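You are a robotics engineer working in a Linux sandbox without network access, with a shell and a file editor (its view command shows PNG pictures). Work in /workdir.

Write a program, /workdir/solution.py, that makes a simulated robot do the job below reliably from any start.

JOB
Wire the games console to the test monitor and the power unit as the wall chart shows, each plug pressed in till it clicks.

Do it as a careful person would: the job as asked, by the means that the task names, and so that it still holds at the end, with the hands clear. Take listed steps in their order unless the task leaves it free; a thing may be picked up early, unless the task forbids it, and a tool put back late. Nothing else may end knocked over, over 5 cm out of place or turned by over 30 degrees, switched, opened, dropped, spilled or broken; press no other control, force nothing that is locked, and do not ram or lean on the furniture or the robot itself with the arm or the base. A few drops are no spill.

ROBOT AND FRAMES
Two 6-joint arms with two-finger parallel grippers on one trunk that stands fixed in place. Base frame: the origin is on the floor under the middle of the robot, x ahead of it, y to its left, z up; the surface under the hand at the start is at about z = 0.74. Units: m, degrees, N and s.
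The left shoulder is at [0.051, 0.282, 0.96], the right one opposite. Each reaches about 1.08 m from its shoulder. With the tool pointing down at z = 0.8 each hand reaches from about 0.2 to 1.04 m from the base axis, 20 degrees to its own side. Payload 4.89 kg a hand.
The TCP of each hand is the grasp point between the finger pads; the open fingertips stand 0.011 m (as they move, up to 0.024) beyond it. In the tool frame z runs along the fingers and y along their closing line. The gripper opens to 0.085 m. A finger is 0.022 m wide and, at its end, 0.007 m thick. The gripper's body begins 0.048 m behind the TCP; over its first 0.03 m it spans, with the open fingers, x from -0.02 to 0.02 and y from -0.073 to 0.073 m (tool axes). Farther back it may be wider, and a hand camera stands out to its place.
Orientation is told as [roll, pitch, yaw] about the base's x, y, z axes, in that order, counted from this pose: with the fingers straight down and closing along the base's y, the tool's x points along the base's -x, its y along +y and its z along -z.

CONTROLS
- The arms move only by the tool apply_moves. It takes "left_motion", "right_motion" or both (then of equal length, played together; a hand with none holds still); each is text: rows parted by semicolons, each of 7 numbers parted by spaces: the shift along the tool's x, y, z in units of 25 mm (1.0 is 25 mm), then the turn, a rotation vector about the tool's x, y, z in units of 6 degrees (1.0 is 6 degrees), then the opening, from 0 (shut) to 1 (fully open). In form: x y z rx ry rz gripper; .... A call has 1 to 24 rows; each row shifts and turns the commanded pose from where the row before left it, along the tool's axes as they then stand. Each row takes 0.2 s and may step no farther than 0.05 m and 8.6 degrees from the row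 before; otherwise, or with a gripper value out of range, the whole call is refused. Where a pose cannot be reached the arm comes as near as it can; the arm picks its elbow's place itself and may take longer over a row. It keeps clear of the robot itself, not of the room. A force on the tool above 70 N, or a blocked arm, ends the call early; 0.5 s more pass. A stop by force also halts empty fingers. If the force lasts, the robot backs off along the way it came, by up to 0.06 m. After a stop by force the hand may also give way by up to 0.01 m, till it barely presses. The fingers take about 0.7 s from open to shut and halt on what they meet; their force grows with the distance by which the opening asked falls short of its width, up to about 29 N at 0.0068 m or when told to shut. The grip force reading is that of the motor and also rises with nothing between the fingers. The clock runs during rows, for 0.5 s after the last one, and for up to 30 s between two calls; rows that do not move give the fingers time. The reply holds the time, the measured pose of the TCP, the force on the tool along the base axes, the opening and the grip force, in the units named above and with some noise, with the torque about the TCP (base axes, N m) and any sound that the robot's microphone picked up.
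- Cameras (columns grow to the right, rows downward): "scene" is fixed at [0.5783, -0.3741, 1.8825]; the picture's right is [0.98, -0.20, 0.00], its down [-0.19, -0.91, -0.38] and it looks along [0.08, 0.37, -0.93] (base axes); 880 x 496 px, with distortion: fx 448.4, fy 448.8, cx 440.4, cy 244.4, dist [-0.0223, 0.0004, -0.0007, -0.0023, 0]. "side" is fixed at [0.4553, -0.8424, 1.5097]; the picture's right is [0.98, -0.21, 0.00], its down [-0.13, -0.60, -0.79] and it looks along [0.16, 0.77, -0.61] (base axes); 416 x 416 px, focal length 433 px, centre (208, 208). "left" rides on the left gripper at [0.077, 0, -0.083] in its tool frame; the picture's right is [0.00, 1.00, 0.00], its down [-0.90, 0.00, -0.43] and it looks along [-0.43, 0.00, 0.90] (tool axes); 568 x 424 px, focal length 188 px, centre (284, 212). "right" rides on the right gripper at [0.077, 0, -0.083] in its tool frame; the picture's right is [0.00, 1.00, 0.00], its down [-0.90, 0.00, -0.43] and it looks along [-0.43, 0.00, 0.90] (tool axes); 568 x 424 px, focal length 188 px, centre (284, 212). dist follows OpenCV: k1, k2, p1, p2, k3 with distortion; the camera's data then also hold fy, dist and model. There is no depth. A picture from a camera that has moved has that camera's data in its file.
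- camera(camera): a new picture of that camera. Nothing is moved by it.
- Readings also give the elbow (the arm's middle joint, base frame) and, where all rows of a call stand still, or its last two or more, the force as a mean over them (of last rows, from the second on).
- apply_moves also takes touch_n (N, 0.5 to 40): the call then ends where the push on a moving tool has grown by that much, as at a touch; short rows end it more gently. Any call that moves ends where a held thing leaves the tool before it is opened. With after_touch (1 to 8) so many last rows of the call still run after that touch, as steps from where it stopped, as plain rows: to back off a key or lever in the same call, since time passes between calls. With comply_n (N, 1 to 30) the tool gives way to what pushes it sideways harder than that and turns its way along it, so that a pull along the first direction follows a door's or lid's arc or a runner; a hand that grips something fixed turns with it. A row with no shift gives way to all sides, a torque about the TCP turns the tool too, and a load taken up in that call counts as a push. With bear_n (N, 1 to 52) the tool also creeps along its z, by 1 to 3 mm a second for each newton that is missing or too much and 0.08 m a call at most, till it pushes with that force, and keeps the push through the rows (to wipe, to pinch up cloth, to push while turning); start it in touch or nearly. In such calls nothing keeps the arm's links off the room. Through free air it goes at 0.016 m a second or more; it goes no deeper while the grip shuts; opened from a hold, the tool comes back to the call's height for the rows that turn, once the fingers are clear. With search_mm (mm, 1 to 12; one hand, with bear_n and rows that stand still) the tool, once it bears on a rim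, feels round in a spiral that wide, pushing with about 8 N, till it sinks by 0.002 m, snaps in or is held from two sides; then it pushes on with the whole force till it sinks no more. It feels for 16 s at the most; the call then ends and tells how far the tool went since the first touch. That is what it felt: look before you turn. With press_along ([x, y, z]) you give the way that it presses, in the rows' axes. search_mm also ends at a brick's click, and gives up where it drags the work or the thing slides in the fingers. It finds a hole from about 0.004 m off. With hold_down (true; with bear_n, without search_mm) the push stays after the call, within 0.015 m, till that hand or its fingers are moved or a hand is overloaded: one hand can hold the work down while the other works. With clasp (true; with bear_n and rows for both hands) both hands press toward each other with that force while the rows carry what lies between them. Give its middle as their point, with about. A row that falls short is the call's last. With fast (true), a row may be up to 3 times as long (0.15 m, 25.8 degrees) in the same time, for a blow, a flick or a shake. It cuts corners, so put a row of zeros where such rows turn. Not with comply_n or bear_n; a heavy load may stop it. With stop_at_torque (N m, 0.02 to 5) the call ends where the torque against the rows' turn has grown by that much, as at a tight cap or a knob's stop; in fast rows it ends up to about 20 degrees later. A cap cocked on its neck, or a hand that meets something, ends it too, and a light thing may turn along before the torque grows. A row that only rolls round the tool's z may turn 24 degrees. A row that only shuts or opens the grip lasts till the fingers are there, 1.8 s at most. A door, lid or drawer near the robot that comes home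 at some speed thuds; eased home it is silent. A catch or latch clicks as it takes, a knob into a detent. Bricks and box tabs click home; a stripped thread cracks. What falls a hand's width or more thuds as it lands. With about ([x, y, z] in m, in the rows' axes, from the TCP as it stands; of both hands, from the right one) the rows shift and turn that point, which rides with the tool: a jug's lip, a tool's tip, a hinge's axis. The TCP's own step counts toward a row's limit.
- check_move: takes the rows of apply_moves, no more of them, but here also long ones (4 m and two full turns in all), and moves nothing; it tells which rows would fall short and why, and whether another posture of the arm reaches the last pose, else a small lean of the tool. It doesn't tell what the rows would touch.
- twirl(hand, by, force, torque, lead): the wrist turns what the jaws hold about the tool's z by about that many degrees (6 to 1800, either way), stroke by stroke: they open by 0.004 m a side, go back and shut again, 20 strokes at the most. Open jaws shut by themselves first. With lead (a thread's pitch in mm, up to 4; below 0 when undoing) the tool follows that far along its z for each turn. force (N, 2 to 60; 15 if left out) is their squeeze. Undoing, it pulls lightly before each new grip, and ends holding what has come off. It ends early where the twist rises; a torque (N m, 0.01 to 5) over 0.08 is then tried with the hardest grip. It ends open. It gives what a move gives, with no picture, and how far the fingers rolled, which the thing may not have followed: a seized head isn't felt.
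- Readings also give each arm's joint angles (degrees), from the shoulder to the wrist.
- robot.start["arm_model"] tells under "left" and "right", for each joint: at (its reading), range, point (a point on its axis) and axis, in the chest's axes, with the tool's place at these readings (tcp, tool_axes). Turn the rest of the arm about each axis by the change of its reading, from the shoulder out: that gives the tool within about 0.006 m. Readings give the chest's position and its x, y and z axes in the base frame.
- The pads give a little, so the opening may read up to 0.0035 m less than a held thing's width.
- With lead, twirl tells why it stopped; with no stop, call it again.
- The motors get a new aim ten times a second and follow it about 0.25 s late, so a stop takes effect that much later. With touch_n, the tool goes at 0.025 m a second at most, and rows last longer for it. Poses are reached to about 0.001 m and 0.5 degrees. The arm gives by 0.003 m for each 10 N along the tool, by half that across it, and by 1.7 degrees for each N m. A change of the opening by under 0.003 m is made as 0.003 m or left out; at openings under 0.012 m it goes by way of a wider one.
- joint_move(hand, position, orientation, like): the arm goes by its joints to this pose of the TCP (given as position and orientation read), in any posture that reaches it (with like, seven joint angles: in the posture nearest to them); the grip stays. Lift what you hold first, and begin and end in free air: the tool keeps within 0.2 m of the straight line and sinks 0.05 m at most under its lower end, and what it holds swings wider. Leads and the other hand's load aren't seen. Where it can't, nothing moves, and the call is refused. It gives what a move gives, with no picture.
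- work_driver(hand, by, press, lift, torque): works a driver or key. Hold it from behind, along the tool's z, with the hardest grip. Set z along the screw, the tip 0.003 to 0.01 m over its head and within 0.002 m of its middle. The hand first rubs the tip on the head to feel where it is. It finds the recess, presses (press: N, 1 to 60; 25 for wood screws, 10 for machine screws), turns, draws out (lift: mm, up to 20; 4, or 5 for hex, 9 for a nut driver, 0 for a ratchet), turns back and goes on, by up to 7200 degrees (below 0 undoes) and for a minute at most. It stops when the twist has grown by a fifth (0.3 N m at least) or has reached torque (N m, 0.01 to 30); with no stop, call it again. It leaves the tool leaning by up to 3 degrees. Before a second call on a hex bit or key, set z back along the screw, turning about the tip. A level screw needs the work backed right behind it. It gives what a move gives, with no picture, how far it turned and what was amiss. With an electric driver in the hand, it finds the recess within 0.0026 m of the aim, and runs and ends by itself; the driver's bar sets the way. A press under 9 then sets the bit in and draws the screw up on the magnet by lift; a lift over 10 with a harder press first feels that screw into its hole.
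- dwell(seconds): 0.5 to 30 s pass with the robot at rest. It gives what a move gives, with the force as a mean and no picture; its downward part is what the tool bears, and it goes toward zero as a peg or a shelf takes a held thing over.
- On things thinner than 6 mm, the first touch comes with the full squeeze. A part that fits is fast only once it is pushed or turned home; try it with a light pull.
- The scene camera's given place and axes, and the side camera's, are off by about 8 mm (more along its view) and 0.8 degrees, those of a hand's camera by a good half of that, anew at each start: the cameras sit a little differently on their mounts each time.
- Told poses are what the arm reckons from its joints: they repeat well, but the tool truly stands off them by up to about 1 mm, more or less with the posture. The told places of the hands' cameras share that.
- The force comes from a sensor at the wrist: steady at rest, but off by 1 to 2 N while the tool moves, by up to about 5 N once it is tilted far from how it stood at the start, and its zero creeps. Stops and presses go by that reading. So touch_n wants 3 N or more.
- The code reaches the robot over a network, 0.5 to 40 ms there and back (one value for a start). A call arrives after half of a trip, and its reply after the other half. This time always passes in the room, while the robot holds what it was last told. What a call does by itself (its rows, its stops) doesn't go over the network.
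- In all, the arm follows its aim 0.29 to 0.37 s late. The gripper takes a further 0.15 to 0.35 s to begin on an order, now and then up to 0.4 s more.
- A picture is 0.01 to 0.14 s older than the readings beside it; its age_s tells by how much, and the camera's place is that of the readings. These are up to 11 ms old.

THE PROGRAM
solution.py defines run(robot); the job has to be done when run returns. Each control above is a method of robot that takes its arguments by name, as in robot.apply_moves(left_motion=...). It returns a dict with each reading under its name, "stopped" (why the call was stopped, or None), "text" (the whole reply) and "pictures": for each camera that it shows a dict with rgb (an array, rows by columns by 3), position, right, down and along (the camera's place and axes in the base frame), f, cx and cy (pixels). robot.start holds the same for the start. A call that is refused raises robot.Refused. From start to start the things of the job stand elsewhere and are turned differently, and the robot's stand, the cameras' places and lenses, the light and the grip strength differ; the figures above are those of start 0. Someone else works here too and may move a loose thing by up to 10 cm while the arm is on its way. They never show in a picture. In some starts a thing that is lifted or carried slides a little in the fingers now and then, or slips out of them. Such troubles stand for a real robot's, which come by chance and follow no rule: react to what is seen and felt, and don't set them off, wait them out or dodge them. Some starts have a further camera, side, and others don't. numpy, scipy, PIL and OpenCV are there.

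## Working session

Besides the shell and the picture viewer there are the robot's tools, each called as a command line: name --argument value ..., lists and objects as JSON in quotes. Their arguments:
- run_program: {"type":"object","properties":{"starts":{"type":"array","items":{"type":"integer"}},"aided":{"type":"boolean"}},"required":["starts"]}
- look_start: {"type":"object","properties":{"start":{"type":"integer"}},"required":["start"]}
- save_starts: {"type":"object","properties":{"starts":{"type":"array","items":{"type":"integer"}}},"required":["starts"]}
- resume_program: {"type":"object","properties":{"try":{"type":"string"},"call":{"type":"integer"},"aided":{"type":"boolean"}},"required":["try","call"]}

Start 0 reads:
clock: 0.0
left_position: [0.6747, 0.2464, 1.0457]
left_orientation: [0.0, 0.0, 0.0]
left_ft_force: [0.0, 0.0, 0.0]
left_torque: [0.0, 0.0, 0.0]
left_width: 0.0852
left_grip_force: 0.0
left_joint angles: [3.7, 19.2, 0.0, 81.6, 100.8, 90.0, 3.7]
left_elbow: [0.199, 0.4039, 1.3609]
right_position: [0.536, -0.1641, 1.0619]
right_orientation: [0.0, 0.0, 0.0]
right_ft_force: [0.0, 0.0, 0.0]
right_torque: [0.0, 0.0, 0.0]
right_width: 0.0852
right_grip_force: 0.0
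right_joint angles: [13.9, 5.4, 0.0, 96.2, 101.6, 90.0, 13.9]
right_elbow: [0.097, -0.4038, 1.3829]
chest position: [-0.0001, -0.0, 0.9601]
chest axes: [[1.0, 0.0, 0.0], [0.0, 1.0, 0.0], [0.0, 0.0, 1.0]]
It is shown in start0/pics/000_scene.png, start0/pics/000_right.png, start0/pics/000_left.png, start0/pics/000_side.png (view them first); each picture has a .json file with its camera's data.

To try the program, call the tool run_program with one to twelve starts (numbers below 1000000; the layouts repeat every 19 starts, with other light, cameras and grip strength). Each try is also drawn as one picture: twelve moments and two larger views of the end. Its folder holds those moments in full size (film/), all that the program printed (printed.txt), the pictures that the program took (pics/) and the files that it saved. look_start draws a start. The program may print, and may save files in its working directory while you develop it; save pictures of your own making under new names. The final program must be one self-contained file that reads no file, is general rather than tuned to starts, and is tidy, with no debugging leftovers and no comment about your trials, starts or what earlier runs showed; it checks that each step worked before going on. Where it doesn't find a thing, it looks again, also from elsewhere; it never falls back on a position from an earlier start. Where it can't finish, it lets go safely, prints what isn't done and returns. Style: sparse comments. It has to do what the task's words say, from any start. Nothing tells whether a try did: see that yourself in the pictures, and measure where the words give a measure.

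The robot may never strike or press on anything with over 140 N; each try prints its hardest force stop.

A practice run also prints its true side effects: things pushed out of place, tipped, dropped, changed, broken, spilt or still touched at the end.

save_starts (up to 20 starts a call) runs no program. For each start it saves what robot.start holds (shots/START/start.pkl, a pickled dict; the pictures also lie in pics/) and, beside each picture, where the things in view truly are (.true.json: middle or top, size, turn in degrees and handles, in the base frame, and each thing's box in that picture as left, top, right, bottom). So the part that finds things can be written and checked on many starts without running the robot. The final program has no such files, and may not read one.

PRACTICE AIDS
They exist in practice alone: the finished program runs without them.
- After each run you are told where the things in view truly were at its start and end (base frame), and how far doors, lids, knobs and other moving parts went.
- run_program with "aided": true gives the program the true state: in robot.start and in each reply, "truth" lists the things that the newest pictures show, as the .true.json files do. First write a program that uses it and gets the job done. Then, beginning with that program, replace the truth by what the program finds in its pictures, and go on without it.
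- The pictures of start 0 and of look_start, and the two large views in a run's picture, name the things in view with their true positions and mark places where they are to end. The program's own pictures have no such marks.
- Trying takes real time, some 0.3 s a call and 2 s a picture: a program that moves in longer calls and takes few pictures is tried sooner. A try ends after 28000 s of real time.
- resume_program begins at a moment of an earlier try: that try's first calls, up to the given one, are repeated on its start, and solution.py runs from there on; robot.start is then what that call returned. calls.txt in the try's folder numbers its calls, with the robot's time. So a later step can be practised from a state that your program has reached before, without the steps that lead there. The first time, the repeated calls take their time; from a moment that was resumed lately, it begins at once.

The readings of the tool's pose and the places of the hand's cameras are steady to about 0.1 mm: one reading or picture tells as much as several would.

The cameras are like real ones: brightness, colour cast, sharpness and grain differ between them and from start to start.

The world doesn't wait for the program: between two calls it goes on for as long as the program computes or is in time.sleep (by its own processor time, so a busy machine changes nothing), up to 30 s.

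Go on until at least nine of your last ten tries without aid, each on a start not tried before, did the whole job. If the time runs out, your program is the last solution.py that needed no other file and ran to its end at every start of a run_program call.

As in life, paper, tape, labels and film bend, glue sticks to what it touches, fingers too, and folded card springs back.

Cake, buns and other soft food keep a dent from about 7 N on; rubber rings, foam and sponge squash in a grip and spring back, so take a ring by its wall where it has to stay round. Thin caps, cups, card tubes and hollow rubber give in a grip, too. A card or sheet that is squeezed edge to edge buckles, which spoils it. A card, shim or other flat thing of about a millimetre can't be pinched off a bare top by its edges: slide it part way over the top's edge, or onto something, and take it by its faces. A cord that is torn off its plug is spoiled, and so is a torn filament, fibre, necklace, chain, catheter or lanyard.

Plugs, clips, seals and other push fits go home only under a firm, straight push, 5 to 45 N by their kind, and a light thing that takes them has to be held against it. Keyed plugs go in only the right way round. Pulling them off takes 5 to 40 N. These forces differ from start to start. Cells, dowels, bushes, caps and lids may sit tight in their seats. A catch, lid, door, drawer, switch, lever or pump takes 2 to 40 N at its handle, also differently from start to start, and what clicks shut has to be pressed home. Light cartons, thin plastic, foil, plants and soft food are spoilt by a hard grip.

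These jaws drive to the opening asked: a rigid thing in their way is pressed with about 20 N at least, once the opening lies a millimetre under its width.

```bash
cd /workdir; ls -laR . | head -50; for f in start0/pics/*.json; do echo $f; cat $f; echo; done; nproc; free -g; python3 -c "import cv2, scipy, numpy; print(cv2.__version__, scipy.__version__, numpy.__version__)"
```

```text
.:
total 16
drwxr-xr-x  4 agent agent 4096 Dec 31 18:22 .
drwxr-xr-x 22 root  root  4096 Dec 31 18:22 ..
drwxr-xr-x  2 agent agent 4096 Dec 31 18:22 pics
drwxr-xr-x  3 agent agent 4096 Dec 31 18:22 start0

./pics:
total 8
drwxr-xr-x 2 agent agent 4096 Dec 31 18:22 .
drwxr-xr-x 4 agent agent 4096 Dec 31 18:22 ..

./start0:
total 12
drwxr-xr-x 3 agent agent 4096 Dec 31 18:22 .
drwxr-xr-x 4 agent agent 4096 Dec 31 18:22 ..
drwxr-xr-x 2 agent agent 4096 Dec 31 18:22 pics

./start0/pics:
total 1460
drwxr-xr-x 2 agent agent   4096 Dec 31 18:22 .
drwxr-xr-x 3 agent agent   4096 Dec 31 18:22 ..
-rw-r--r-- 1 agent agent    195 Jan  1  1970 000_left.json
-rw-r--r-- 1 agent agent 340114 Jan  1  1970 000_left.png
-rw-r--r-- 1 agent agent    197 Jan  1  1970 000_right.json
-rw-r--r-- 1 agent agent 339850 Jan  1  1970 000_right.png
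-rw-r--r-- 1 agent agent    278 Jan  1  1970 000_scene.json
-rw-r--r-- 1 agent agent 516342 Jan  1  1970 000_scene.png
-rw-r--r-- 1 agent agent    199 Jan  1  1970 000_side.json
-rw-r--r-- 1 agent agent 263160 Jan  1  1970 000_side.png
start0/pics/000_left.json
{"position": [0.5987, 0.246, 1.1293], "right": [-0.0004, 1.0, 0.0017], "down": [0.9025, -0.0003, 0.4307], "along": [0.4307, 0.0016, -0.9025], "f": 187.7, "cx": 284.0, "cy": 212.0, "age_s": 0.137}
start0/pics/000_right.json
{"position": [0.4592, -0.1647, 1.1445], "right": [-0.0001, 1.0, 0.0009], "down": [0.9024, -0.0003, 0.4309], "along": [0.4309, 0.0007, -0.9024], "f": 187.7, "cx": 284.0, "cy": 212.0, "age_s": 0.117}
start0/pics/000_scene.json
{"position": [0.5783, -0.3741, 1.8825], "right": [0.9796, -0.2009, 0.0], "down": [-0.1859, -0.9068, -0.3782], "along": [0.076, 0.3705, -0.9257], "f": 448.4, "cx": 440.4, "cy": 244.4, "fy": 448.8, "dist": [-0.0223, 0.0004, -0.0007, -0.0023, 0], "model": "radial", "age_s": 0.105}
start0/pics/000_side.json
{"position": [0.4553, -0.8424, 1.5097], "right": [0.9786, -0.2057, 0.0], "down": [-0.1265, -0.6015, -0.7888], "along": [0.1623, 0.7719, -0.6147], "f": 433.4, "cx": 208.0, "cy": 208.0, "age_s": 0.127}
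2
               total        used        free      shared  buff/cache   available
Mem:               3           0           3           0           0           3
Swap:              0           0           0
4.12.0 1.16.1 2.3.5
```

View /workdir/start0/pics/000_scene.png

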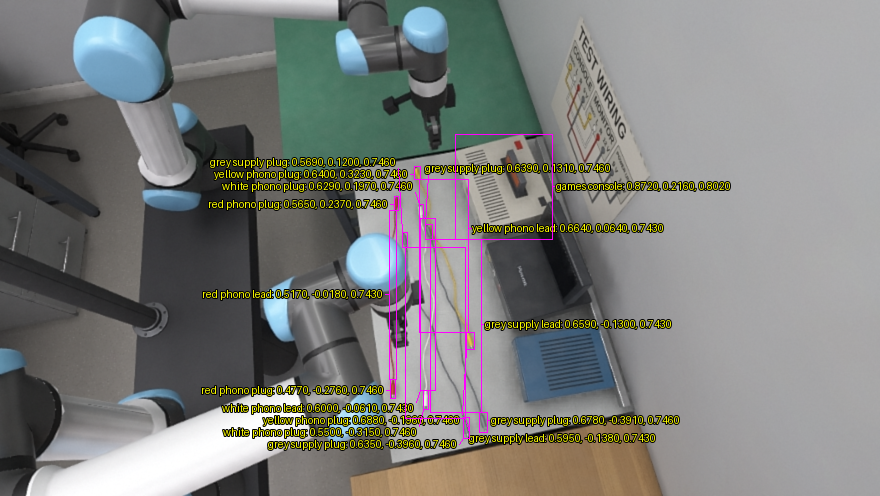

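View /workdir/start0/pics/000_right.png

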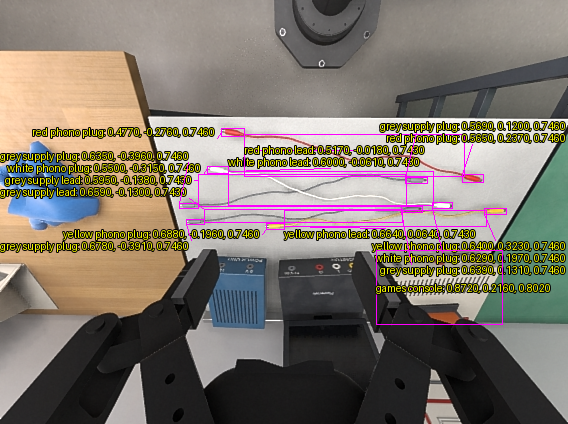

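View /workdir/start0/pics/000_left.png

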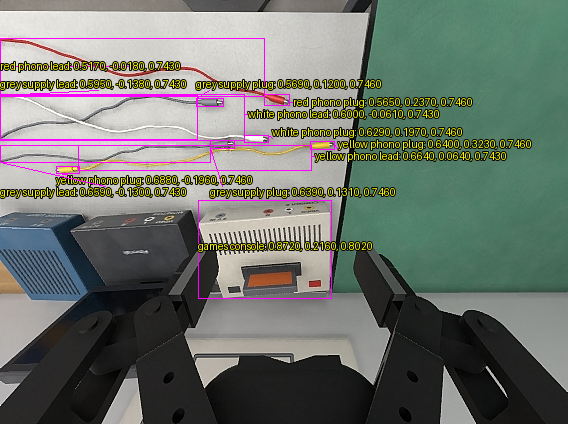

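View /workdir/start0/pics/000_side.png

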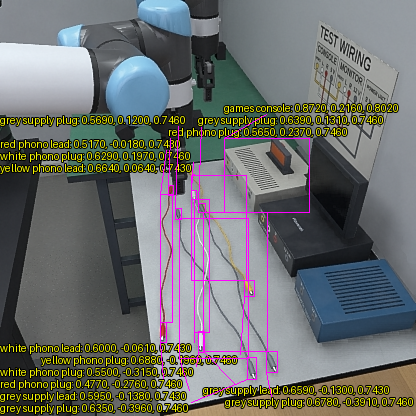

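save_starts --starts '[0,1,2,3,4,5,6,7,8,9,10,11,12,13,14,15,16,17,18]'

```text
shots/0: start.pkl, pics/000_scene.true.json, pics/000_right.true.json, pics/000_left.true.json, pics/000_side.true.json
shots/1: start.pkl, pics/000_scene.true.json, pics/000_right.true.json, pics/000_left.true.json, pics/000_side.true.json
shots/2: start.pkl, pics/000_scene.true.json, pics/000_right.true.json, pics/000_left.true.json, pics/000_side.true.json
shots/3: start.pkl, pics/000_scene.true.json, pics/000_right.true.json, pics/000_left.true.json, pics/000_side.true.json
shots/4: start.pkl, pics/000_scene.true.json, pics/000_right.true.json, pics/000_left.true.json, pics/000_side.true.json
shots/5: start.pkl, pics/000_scene.true.json, pics/000_right.true.json, pics/000_left.true.json, pics/000_side.true.json
shots/6: start.pkl, pics/000_scene.true.json, pics/000_right.true.json, pics/000_left.true.json, pics/000_side.true.json
shots/7: start.pkl, pics/000_scene.true.json, pics/000_right.true.json, pics/000_left.true.json, pics/000_side.true.json
shots/8: start.pkl, pics/000_scene.true.json, pics/000_right.true.json, pics/000_left.true.json, pics/000_side.true.json
shots/9: start.pkl, pics/000_scene.true.json, pics/000_right.true.json, pics/000_left.true.json, pics/000_side.true.json
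shots/10: start.pkl, pics/000_scene.true.json, pics/000_right.true.json, pics/000_left.true.json, pics/000_side.true.json
shots/11: start.pkl, pics/000_scene.true.json, pics/000_right.true.json, pics/000_left.true.json, pics/000_side.true.json
shots/12: start.pkl, pics/000_scene.true.json, pics/000_right.true.json, pics/000_left.true.json, pics/000_side.true.json
shots/13: start.pkl, pics/000_scene.true.json, pics/000_right.true.json, pics/000_left.true.json, pics/000_side.true.json
shots/14: start.pkl, pics/000_scene.true.json, pics/000_right.true.json, pics/000_left.true.json, pics/000_side.true.json
shots/15: start.pkl, pics/000_scene.true.json, pics/000_right.true.json, pics/000_left.true.json, pics/000_side.true.json
shots/16: start.pkl, pics/000_scene.true.json, pics/000_right.true.json, pics/000_left.true.json, pics/000_side.true.json
shots/17: start.pkl, pics/000_scene.true.json, pics/000_right.true.json, pics/000_left.true.json, pics/000_side.true.json
shots/18: start.pkl, pics/000_scene.true.json, pics/000_right.true.json, pics/000_left.true.json, pics/000_side.true.json
```

```bash
cd /workdir; ls -R shots/0; cat shots/0/pics/000_scene.true.json; python3 -c "
import pickle
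d=pickle.load(open('shots/0/start.pkl','rb'))
for k,v in d.items():
    if k=='pictures':
        for c,p in v.items(): print(c,{kk:(vv.shape if kk=='rgb' else vv) for kk,vv in p.items()})
    else: print(k,repr(v))
"; pip list 2>/dev/null
```

```text
shots/0:
pics
start.pkl

shots/0/pics:
000_left.json
000_left.png
000_left.true.json
000_right.json
000_right.png
000_right.true.json
000_scene.json
000_scene.png
000_scene.true.json
000_side.json
000_side.png
000_side.true.json
{"time_s": 0.0, "things": [{"name": "yellow phono lead", "centre": [0.664, 0.064, 0.743], "corners": [[0.643, 0.298, 0.746], [0.686, -0.172, 0.746], [0.686, -0.172, 0.746], [0.643, 0.298, 0.746]], "top_z": 0.746, "box": [419, 179, 468, 332]}, {"name": "yellow phono plug", "centre": [0.64, 0.323, 0.746], "size": [0.012, 0.012, 0.035], "yaw": -175.0, "tilt": 90, "foot_top_z": [0.74, 0.752], "box": [414, 166, 420, 179]}, {"name": "yellow phono plug", "centre": [0.688, -0.196, 0.746], "size": [0.012, 0.012, 0.035], "yaw": -175.0, "tilt": 90, "foot_top_z": [0.74, 0.752], "box": [466, 332, 474, 349]}, {"name": "white phono lead", "centre": [0.6, -0.061, 0.743], "corners": [[0.555, -0.291, 0.746], [0.555, -0.291, 0.746], [0.627, 0.173, 0.746], [0.627, 0.173, 0.746]], "top_z": 0.746, "box": [420, 218, 435, 390]}, {"name": "white phono plug", "centre": [0.629, 0.197, 0.746], "size": [0.012, 0.012, 0.035], "yaw": 176.0, "tilt": 90, "foot_top_z": [0.74, 0.752], "box": [419, 204, 423, 218]}, {"name": "white phono plug", "centre": [0.55, -0.315, 0.746], "size": [0.012, 0.012, 0.035], "yaw": 168.0, "tilt": 90, "foot_top_z": [0.74, 0.752], "box": [423, 390, 428, 409]}, {"name": "red phono lead", "centre": [0.517, -0.018, 0.743], "corners": [[0.481, -0.251, 0.746], [0.481, -0.251, 0.746], [0.559, 0.213, 0.746], [0.559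, 0.213, 0.746]], "top_z": 0.746, "box": [389, 210, 396, 379]}, {"name": "red phono plug", "centre": [0.565, 0.237, 0.746], "size": [0.012, 0.012, 0.035], "yaw": 166.0, "tilt": 90, "foot_top_z": [0.74, 0.752], "box": [394, 196, 398, 210]}, {"name": "red phono plug", "centre": [0.477, -0.276, 0.746], "size": [0.012, 0.012, 0.035], "yaw": 170.0, "tilt": 90, "foot_top_z": [0.74, 0.752], "box": [390, 379, 395, 398]}, {"name": "grey supply lead", "centre": [0.659, -0.13, 0.743], "corners": [[0.642, 0.106, 0.746], [0.677, -0.365, 0.746], [0.677, -0.365, 0.746], [0.642, 0.106, 0.746]], "top_z": 0.746, "box": [430, 239, 481, 412]}, {"name": "grey supply plug", "centre": [0.639, 0.131, 0.746], "size": [0.012, 0.012, 0.036], "yaw": -174.0, "tilt": 90, "foot_top_z": [0.74, 0.752], "box": [425, 224, 432, 239]}, {"name": "grey supply plug", "centre": [0.678, -0.391, 0.746], "size": [0.012, 0.012, 0.036], "yaw": -176.0, "tilt": 90, "foot_top_z": [0.74, 0.752], "box": [479, 412, 487, 432]}, {"name": "grey supply lead", "centre": [0.595, -0.138, 0.743], "corners": [[0.569, 0.095, 0.746], [0.635, -0.371, 0.746], [0.635, -0.371, 0.746], [0.569, 0.095, 0.746]], "top_z": 0.746, "box": [405, 247, 465, 418]}, {"name": "grey supply plug", "centre": [0.569, 0.12, 0.746], "size": [0.012, 0.012, 0.036], "yaw": 179.0, "tilt": 90, "foot_top_z": [0.74, 0.752], "box": [402, 232, 407, 247]}, {"name": "grey supply plug", "centre": [0.635, -0.396, 0.746], "size": [0.012, 0.012, 0.036], "yaw": -180.0, "tilt": 90, "foot_top_z": [0.74, 0.752], "box": [463, 417, 469, 438]}, {"name": "games console", "centre": [0.872, 0.216, 0.802], "size": [0.26, 0.21, 0.124], "yaw": -84.0, "tilt": 0, "foot_top_z": [0.74, 0.864], "box": [455, 134, 552, 239]}]}stopped None
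text 'clock: 0.0\nleft_position: [0.6747, 0.2464, 1.0457]\nleft_orientation: [0.0, 0.0, 0.0]\nleft_ft_force: [0.0, 0.0, 0.0]\nleft_torque: [0.0, 0.0, 0.0]\nleft_width: 0.0852\nleft_grip_force: 0.0\nleft_joint angles: [3.7, 19.2, 0.0, 81.6, 100.8, 90.0, 3.7]\nleft_elbow: [0.199, 0.4039, 1.3609]\nright_position: [0.536, -0.1641, 1.0619]\nright_orientation: [0.0, 0.0, 0.0]\nright_ft_force: [0.0, 0.0, 0.0]\nright_torque: [0.0, 0.0, 0.0]\nright_width: 0.0852\nright_grip_force: 0.0\nright_joint angles: [13.9, 5.4, 0.0, 96.2, 101.6, 90.0, 13.9]\nright_elbow: [0.097, -0.4038, 1.3829]\nchest position: [-0.0001, -0.0, 0.9601]\nchest axes: [[1.0, 0.0, 0.0], [0.0, 1.0, 0.0], [0.0, 0.0, 1.0]]'
clock 0.0
left_position [0.6747, 0.2464, 1.0457]
left_orientation [0.0, 0.0, 0.0]
left_ft_force [0.0, 0.0, 0.0]
left_torque [0.0, 0.0, 0.0]
left_width 0.0852
left_grip_force 0.0
left_joint angles [3.7, 19.2, 0.0, 81.6, 100.8, 90.0, 3.7]
left_elbow [0.199, 0.4039, 1.3609]
right_position [0.536, -0.1641, 1.0619]
right_orientation [0.0, 0.0, 0.0]
right_ft_force [0.0, 0.0, 0.0]
right_torque [0.0, 0.0, 0.0]
right_width 0.0852
right_grip_force 0.0
right_joint angles [13.9, 5.4, 0.0, 96.2, 101.6, 90.0, 13.9]
right_elbow [0.097, -0.4038, 1.3829]
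chest position [-0.0001, -0.0, 0.9601]
chest axes [[1.0, 0.0, 0.0], [0.0, 1.0, 0.0], [0.0, 0.0, 1.0]]
scene {'position': array([ 0.5783, -0.3741,  1.8825]), 'right': array([ 0.9796, -0.2009,  0.    ]), 'down': array([-0.1859, -0.9068, -0.3782]), 'along': array([ 0.076 ,  0.3705, -0.9257]), 'f': 448.4, 'cx': 440.4, 'cy': 244.4, 'fy': 448.8, 'dist': array([-0.0223,  0.0004, -0.0007, -0.0023,  0.    ]), 'model': 'radial', 'age_s': 0.105, 'rgb': (496, 880, 3)}
right {'position': array([ 0.4592, -0.1647,  1.1445]), 'right': array([-1.e-04,  1.e+00,  9.e-04]), 'down': array([ 9.024e-01, -3.000e-04,  4.309e-01]), 'along': array([ 4.309e-01,  7.000e-04, -9.024e-01]), 'f': 187.7, 'cx': 284.0, 'cy': 212.0, 'age_s': 0.117, 'rgb': (424, 568, 3)}
left {'position': array([0.5987, 0.246 , 1.1293]), 'right': array([-4.0e-04,  1.0e+00,  1.7e-03]), 'down': array([ 9.025e-01, -3.000e-04,  4.307e-01]), 'along': array([ 0.4307,  0.0016, -0.9025]), 'f': 187.7, 'cx': 284.0, 'cy': 212.0, 'age_s': 0.137, 'rgb': (424, 568, 3)}
side {'position': array([ 0.4553, -0.8424,  1.5097]), 'right': array([ 0.9786, -0.2057,  0.    ]), 'down': array([-0.1265, -0.6015, -0.7888]), 'along': array([ 0.1623,  0.7719, -0.6147]), 'f': 433.4, 'cx': 208.0, 'cy': 208.0, 'age_s': 0.127, 'rgb': (416, 416, 3)}
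arm_model {'left': {'at': [3.69, 19.18, 0.0, 81.65, 100.81, 90.05, 3.72], 'range': [[-170.0, 170.0], [-95.0, 112.0], [0.0, 0.0], [2.0, 164.0], [-66.0, 273.0], [-170.0, 170.0], [-175.0, 175.0]], 'point': [[0.06, 0.42, 0.0], [0.0511, 0.2823, 0.0], [0.0511, 0.2823, 0.0], [0.1989, 0.404, 0.4014], [0.5831, 0.3793, 0.3278], [0.575, 0.2525, 0.3278], [0.6747, 0.2462, 0.2277]], 'axis': [[0.0, 0.0, -1.0], [0.0643, 0.9979, 0.0], [0.0, 0.0, 0.0], [0.0643, 0.9979, 0.0], [-0.0643, -0.9979, 0.0], [0.9979, -0.0643, -0.0003], [0.0002, -0.0009, 1.0]], 'slides': [False, False, False, False, False, False, False], 'tcp': [0.6747, 0.2463, 0.0857], 'tool_axes': [[-1.0, -0.0006, 0.0002], [-0.0006, 1.0, 0.0009], [-0.0002, 0.0009, -1.0]]}, 'right': {'at': [13.91, 5.37, 0.0, 96.25, 101.6, 90.02, 13.89], 'range': [[-170.0, 170.0], [-95.0, 112.0], [0.0, 0.0], [2.0, 164.0], [-66.0, 273.0], [-170.0, 170.0], [-175.0, 175.0]], 'point': [[0.06, -0.42, 0.0], [0.0268, -0.286, 0.0], [0.0268, -0.286, 0.0], [0.0969, -0.4036, 0.4231], [0.4696, -0.3113, 0.3442], [0.4391, -0.1881, 0.3442], [0.5362, -0.1641, 0.2442]], 'axis': [[0.0, 0.0, 1.0], [-0.2404, 0.9707, 0.0], [0.0, 0.0, 0.0], [-0.2404, 0.9707, 0.0], [0.2404, -0.9707, 0.0], [-0.9707, -0.2404, 0.0003], [-0.0002, -0.0003, -1.0]], 'slides': [False, False, False, False, False, False, False], 'tcp': [0.5361, -0.1641, 0.1021], 'tool_axes': [[-1.0, -0.0004, 0.0002], [-0.0004, 1.0, -0.0003], [-0.0002, -0.0003, -1.0]]}}
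```

```bash
cd /workdir; mkdir -p v; python3 -c "
import cv2, numpy as np
for cam,cols,sc in (('scene',3,0.75),('side',5,0.95),('left',4,0.85),('right',4,0.85)):
    ims=[]
    for s in range(19):
        im=cv2.imread(f'shots/{s}/pics/000_{cam}.png')
        im=cv2.resize(im,None,fx=sc,fy=sc,interpolation=cv2.INTER_AREA)
        cv2.putText(im,str(s),(5,25),0,0.9,(0,255,255),2)
        ims.append(im)
    print(cam,set(i.shape for i in ims))
    h=max(i.shape[0] for i in ims); w=max(i.shape[1] for i in ims)
    ims=[cv2.copyMakeBorder(i,0,h-i.shape[0],0,w-i.shape[1],0) for i in ims]
    while len(ims)%cols: ims.append(np.zeros_like(ims[0]))
    g=np.vstack([np.hstack(ims[i:i+cols]) for i in range(0,len(ims),cols)])
    cv2.imwrite(f'v/all_{cam}.png',g)
"
python3 -c "
import pickle,json
for s in range(19):
    d=pickle.load(open(f'/workdir/shots/{s}/start.pkl','rb'))
    print(s,d['left_position'],d['right_position'],d['chest position'],{c:(p['rgb'].shape[:2],p['f']) for c,p in d['pictures'].items()})
    t=json.load(open(f'/workdir/shots/{s}/pics/000_scene.true.json'))
    for th in t['things']:
        if 'plug' not in th['name'] and 'lead' not in th['name']: print('    ',th)
    print('    ',[th['name'] for th in t['things'] if 'lead' in th['name']])
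"
```

```text
scene {(372, 660, 3)}
side {(395, 395, 3)}
left {(360, 483, 3)}
right {(360, 483, 3)}
0 [0.6747, 0.2464, 1.0457] [0.536, -0.1641, 1.0619] [-0.0001, -0.0, 0.9601] {'scene': ((496, 880), 448.4), 'right': ((424, 568), 187.7), 'left': ((424, 568), 187.7), 'side': ((416, 416), 433.4)}
     {'name': 'games console', 'centre': [0.872, 0.216, 0.802], 'size': [0.26, 0.21, 0.124], 'yaw': -84.0, 'tilt': 0, 'foot_top_z': [0.74, 0.864], 'box': [455, 134, 552, 239]}
     ['yellow phono lead', 'white phono lead', 'red phono lead', 'grey supply lead', 'grey supply lead']
1 [0.4977, 0.2574, 1.1124] [0.69, -0.2088, 1.0065] [0.0, 0.0001, 0.96] {'scene': ((496, 880), 439.1), 'right': ((424, 568), 187.7), 'left': ((424, 568), 187.7), 'side': ((416, 416), 446.8)}
     {'name': 'power unit', 'centre': [0.856, -0.227, 0.773], 'size': [0.15, 0.21, 0.066], 'yaw': -91.0, 'tilt': 0, 'foot_top_z': [0.74, 0.806], 'box': [511, 161, 566, 240]}
     ['yellow phono lead', 'white phono lead', 'red phono lead', 'grey supply lead', 'grey supply lead']
2 [0.6682, 0.4358, 1.0502] [0.5476, -0.1178, 1.0867] [0.0, 0.0002, 0.9599] {'scene': ((496, 880), 451.2), 'right': ((424, 568), 187.7), 'left': ((424, 568), 187.7), 'side': ((416, 416), 417.8)}
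     {'name': 'games console', 'centre': [0.858, 0.262, 0.802], 'size': [0.26, 0.21, 0.124], 'yaw': -90.0, 'tilt': 0, 'foot_top_z': [0.74, 0.864], 'box': [313, 175, 440, 291]}
     ['yellow phono lead', 'white phono lead', 'red phono lead', 'grey supply lead', 'grey supply lead']
3 [0.6347, 0.2585, 1.1134] [0.5, -0.2532, 1.046] [-0.0, 0.0001, 0.9599] {'scene': ((496, 880), 465.9), 'right': ((424, 568), 187.7), 'left': ((424, 568), 187.7), 'side': ((416, 416), 558.4)}
     {'name': 'games console', 'centre': [0.905, 0.16, 0.802], 'size': [0.26, 0.21, 0.124], 'yaw': -90.0, 'tilt': 0, 'foot_top_z': [0.74, 0.864], 'box': [424, 135, 545, 251]}
     ['yellow phono lead', 'white phono lead', 'red phono lead', 'grey supply lead', 'grey supply lead']
4 [0.6301, 0.2002, 1.044] [0.6101, -0.2904, 1.0818] [-0.0001, -0.0001, 0.9599] {'scene': ((496, 880), 402.5), 'right': ((424, 568), 187.7), 'left': ((424, 568), 187.7), 'side': ((416, 416), 571.5)}
     {'name': 'games console', 'centre': [0.904, 0.145, 0.802], 'size': [0.26, 0.21, 0.124], 'yaw': -90.0, 'tilt': 0, 'foot_top_z': [0.74, 0.864], 'box': [340, 149, 433, 226]}
     ['yellow phono lead', 'white phono lead', 'red phono lead', 'grey supply lead', 'grey supply lead']
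5 [0.6185, 0.1969, 1.1022] [0.5457, -0.3187, 1.0379] [0.0001, -0.0, 0.9601] {'scene': ((496, 880), 439.6), 'right': ((424, 568), 187.7), 'left': ((424, 568), 187.7), 'side': ((416, 416), 347.6)}
     ['yellow phono lead', 'white phono lead', 'red phono lead', 'grey supply lead', 'grey supply lead']
6 [0.6279, 0.4101, 1.0474] [0.6649, -0.1525, 1.0164] [0.0001, -0.0, 0.96] {'scene': ((496, 880), 440.6), 'right': ((424, 568), 187.7), 'left': ((424, 568), 187.7), 'side': ((416, 416), 571.5)}
     {'name': 'power unit', 'centre': [0.87, -0.239, 0.773], 'size': [0.15, 0.21, 0.066], 'yaw': -94.0, 'tilt': 0, 'foot_top_z': [0.74, 0.806], 'box': [536, 164, 591, 246]}
     ['yellow phono lead', 'white phono lead', 'red phono lead', 'grey supply lead', 'grey supply lead']
7 [0.5161, 0.3075, 1.0791] [0.5405, -0.1487, 1.0856] [-0.0, 0.0001, 0.96] {'scene': ((496, 880), 408.7), 'right': ((424, 568), 187.7), 'left': ((424, 568), 187.7), 'side': ((416, 416), 571.5)}
     ['yellow phono lead', 'white phono lead', 'red phono lead', 'grey supply lead', 'grey supply lead']
8 [0.5462, 0.1261, 1.0585] [0.5414, -0.2744, 1.0187] [0.0002, 0.0001, 0.9599] {'scene': ((496, 880), 443.1), 'right': ((424, 568), 187.7), 'left': ((424, 568), 187.7), 'side': ((416, 416), 362.9)}
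     ['yellow phono lead', 'white phono lead', 'red phono lead', 'grey supply lead', 'grey supply lead']
9 [0.5896, 0.1673, 1.0885] [0.6132, -0.3031, 1.0324] [0.0001, 0.0, 0.9599] {'scene': ((496, 880), 597.8), 'right': ((424, 568), 187.7), 'left': ((424, 568), 187.7), 'side': ((416, 416), 530.5)}
     ['yellow phono lead', 'white phono lead', 'red phono lead', 'grey supply lead', 'grey supply lead']
10 [0.55, 0.2261, 1.0445] [0.6188, -0.2793, 1.0838] [-0.0, -0.0002, 0.96] {'scene': ((496, 880), 424.4), 'right': ((424, 568), 187.7), 'left': ((424, 568), 187.7), 'side': ((416, 416), 416.5)}
     {'name': 'power unit', 'centre': [0.932, -0.288, 0.773], 'size': [0.15, 0.21, 0.066], 'yaw': -91.0, 'tilt': 0, 'foot_top_z': [0.74, 0.806], 'box': [518, 156, 577, 236]}
     ['yellow phono lead', 'white phono lead', 'red phono lead', 'grey supply lead', 'grey supply lead']
11 [0.4984, 0.2566, 1.0438] [0.5819, -0.1384, 1.0246] [-0.0, -0.0, 0.96] {'scene': ((496, 880), 592.2), 'right': ((424, 568), 187.7), 'left': ((424, 568), 187.7), 'side': ((416, 416), 473.2)}
     {'name': 'test monitor', 'centre': [0.852, -0.022, 0.864], 'size': [0.22, 0.21, 0.248], 'yaw': -89.0, 'tilt': 0, 'foot_top_z': [0.74, 0.988], 'box': [279, 55, 422, 225]}
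     ['yellow phono lead', 'white phono lead', 'red phono lead', 'grey supply lead', 'grey supply lead']
12 [0.5184, 0.2141, 1.1036] [0.528, -0.1884, 1.09] [-0.0001, -0.0003, 0.9599] {'scene': ((496, 880), 630.0), 'right': ((424, 568), 187.7), 'left': ((424, 568), 187.7), 'side': ((416, 416), 454.8)}
     ['yellow phono lead', 'white phono lead', 'red phono lead', 'grey supply lead', 'grey supply lead']
13 [0.5624, 0.2273, 1.1037] [0.5898, -0.1937, 1.0254] [0.0001, 0.0, 0.9601] {'scene': ((496, 880), 432.5), 'right': ((424, 568), 187.7), 'left': ((424, 568), 187.7), 'side': ((416, 416), 571.5)}
     {'name': 'power unit', 'centre': [0.816, -0.287, 0.773], 'size': [0.15, 0.21, 0.066], 'yaw': -93.0, 'tilt': 0, 'foot_top_z': [0.74, 0.806], 'box': [534, 141, 594, 221]}
     ['yellow phono lead', 'white phono lead', 'red phono lead', 'grey supply lead', 'grey supply lead']
14 [0.6455, 0.1824, 1.0761] [0.7059, -0.3449, 1.0344] [-0.0001, 0.0001, 0.96] {'scene': ((496, 880), 422.0), 'right': ((424, 568), 187.7), 'left': ((424, 568), 187.7), 'side': ((416, 416), 530.6)}
     {'name': 'power unit', 'centre': [0.848, -0.333, 0.773], 'size': [0.15, 0.21, 0.066], 'yaw': -88.0, 'tilt': 0, 'foot_top_z': [0.74, 0.806], 'box': [511, 150, 573, 227]}
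     ['yellow phono lead', 'white phono lead', 'red phono lead', 'grey supply lead', 'grey supply lead']
15 [0.5229, 0.2019, 1.0998] [0.6652, -0.4439, 1.1063] [-0.0, 0.0001, 0.9601] {'scene': ((496, 880), 409.3), 'right': ((424, 568), 187.7), 'left': ((424, 568), 187.7), 'side': ((416, 416), 518.5)}
     {'name': 'power unit', 'centre': [0.918, -0.396, 0.773], 'size': [0.15, 0.21, 0.066], 'yaw': -96.0, 'tilt': 0, 'foot_top_z': [0.74, 0.806], 'box': [520, 160, 586, 242]}
     ['yellow phono lead', 'white phono lead', 'red phono lead', 'grey supply lead', 'grey supply lead']
16 [0.5896, 0.1616, 1.0477] [0.5787, -0.3469, 1.0244] [-0.0001, 0.0, 0.96] {'scene': ((496, 880), 410.8), 'right': ((424, 568), 187.7), 'left': ((424, 568), 187.7), 'side': ((416, 416), 450.8)}
     {'name': 'test monitor', 'centre': [0.83, -0.185, 0.864], 'size': [0.22, 0.21, 0.248], 'yaw': -96.0, 'tilt': 0, 'foot_top_z': [0.74, 0.988], 'box': [444, 136, 543, 236]}
     ['yellow phono lead', 'white phono lead', 'red phono lead', 'grey supply lead', 'grey supply lead']
17 [0.6312, 0.253, 1.0164] [0.6573, -0.2822, 1.096] [-0.0001, 0.0, 0.96] {'scene': ((496, 880), 599.4), 'right': ((424, 568), 187.7), 'left': ((424, 568), 187.7), 'side': ((416, 416), 404.5)}
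     {'name': 'games console', 'centre': [0.809, 0.148, 0.802], 'size': [0.26, 0.21, 0.124], 'yaw': -87.0, 'tilt': 0, 'foot_top_z': [0.74, 0.864], 'box': [244, 228, 394, 394]}
     ['yellow phono lead', 'white phono lead', 'red phono lead', 'grey supply lead', 'grey supply lead']
18 [0.6011, 0.3353, 1.0111] [0.6167, -0.2312, 1.0928] [0.0001, 0.0, 0.9598] {'scene': ((496, 880), 606.9), 'right': ((424, 568), 187.7), 'left': ((424, 568), 187.7), 'side': ((416, 416), 571.5)}
     {'name': 'games console', 'centre': [0.84, 0.206, 0.802], 'size': [0.26, 0.21, 0.124], 'yaw': -93.0, 'tilt': 0, 'foot_top_z': [0.74, 0.864], 'box': [318, 140, 430, 231]}
     ['yellow phono lead', 'white phono lead', 'red phono lead', 'grey supply lead', 'grey supply lead']
```

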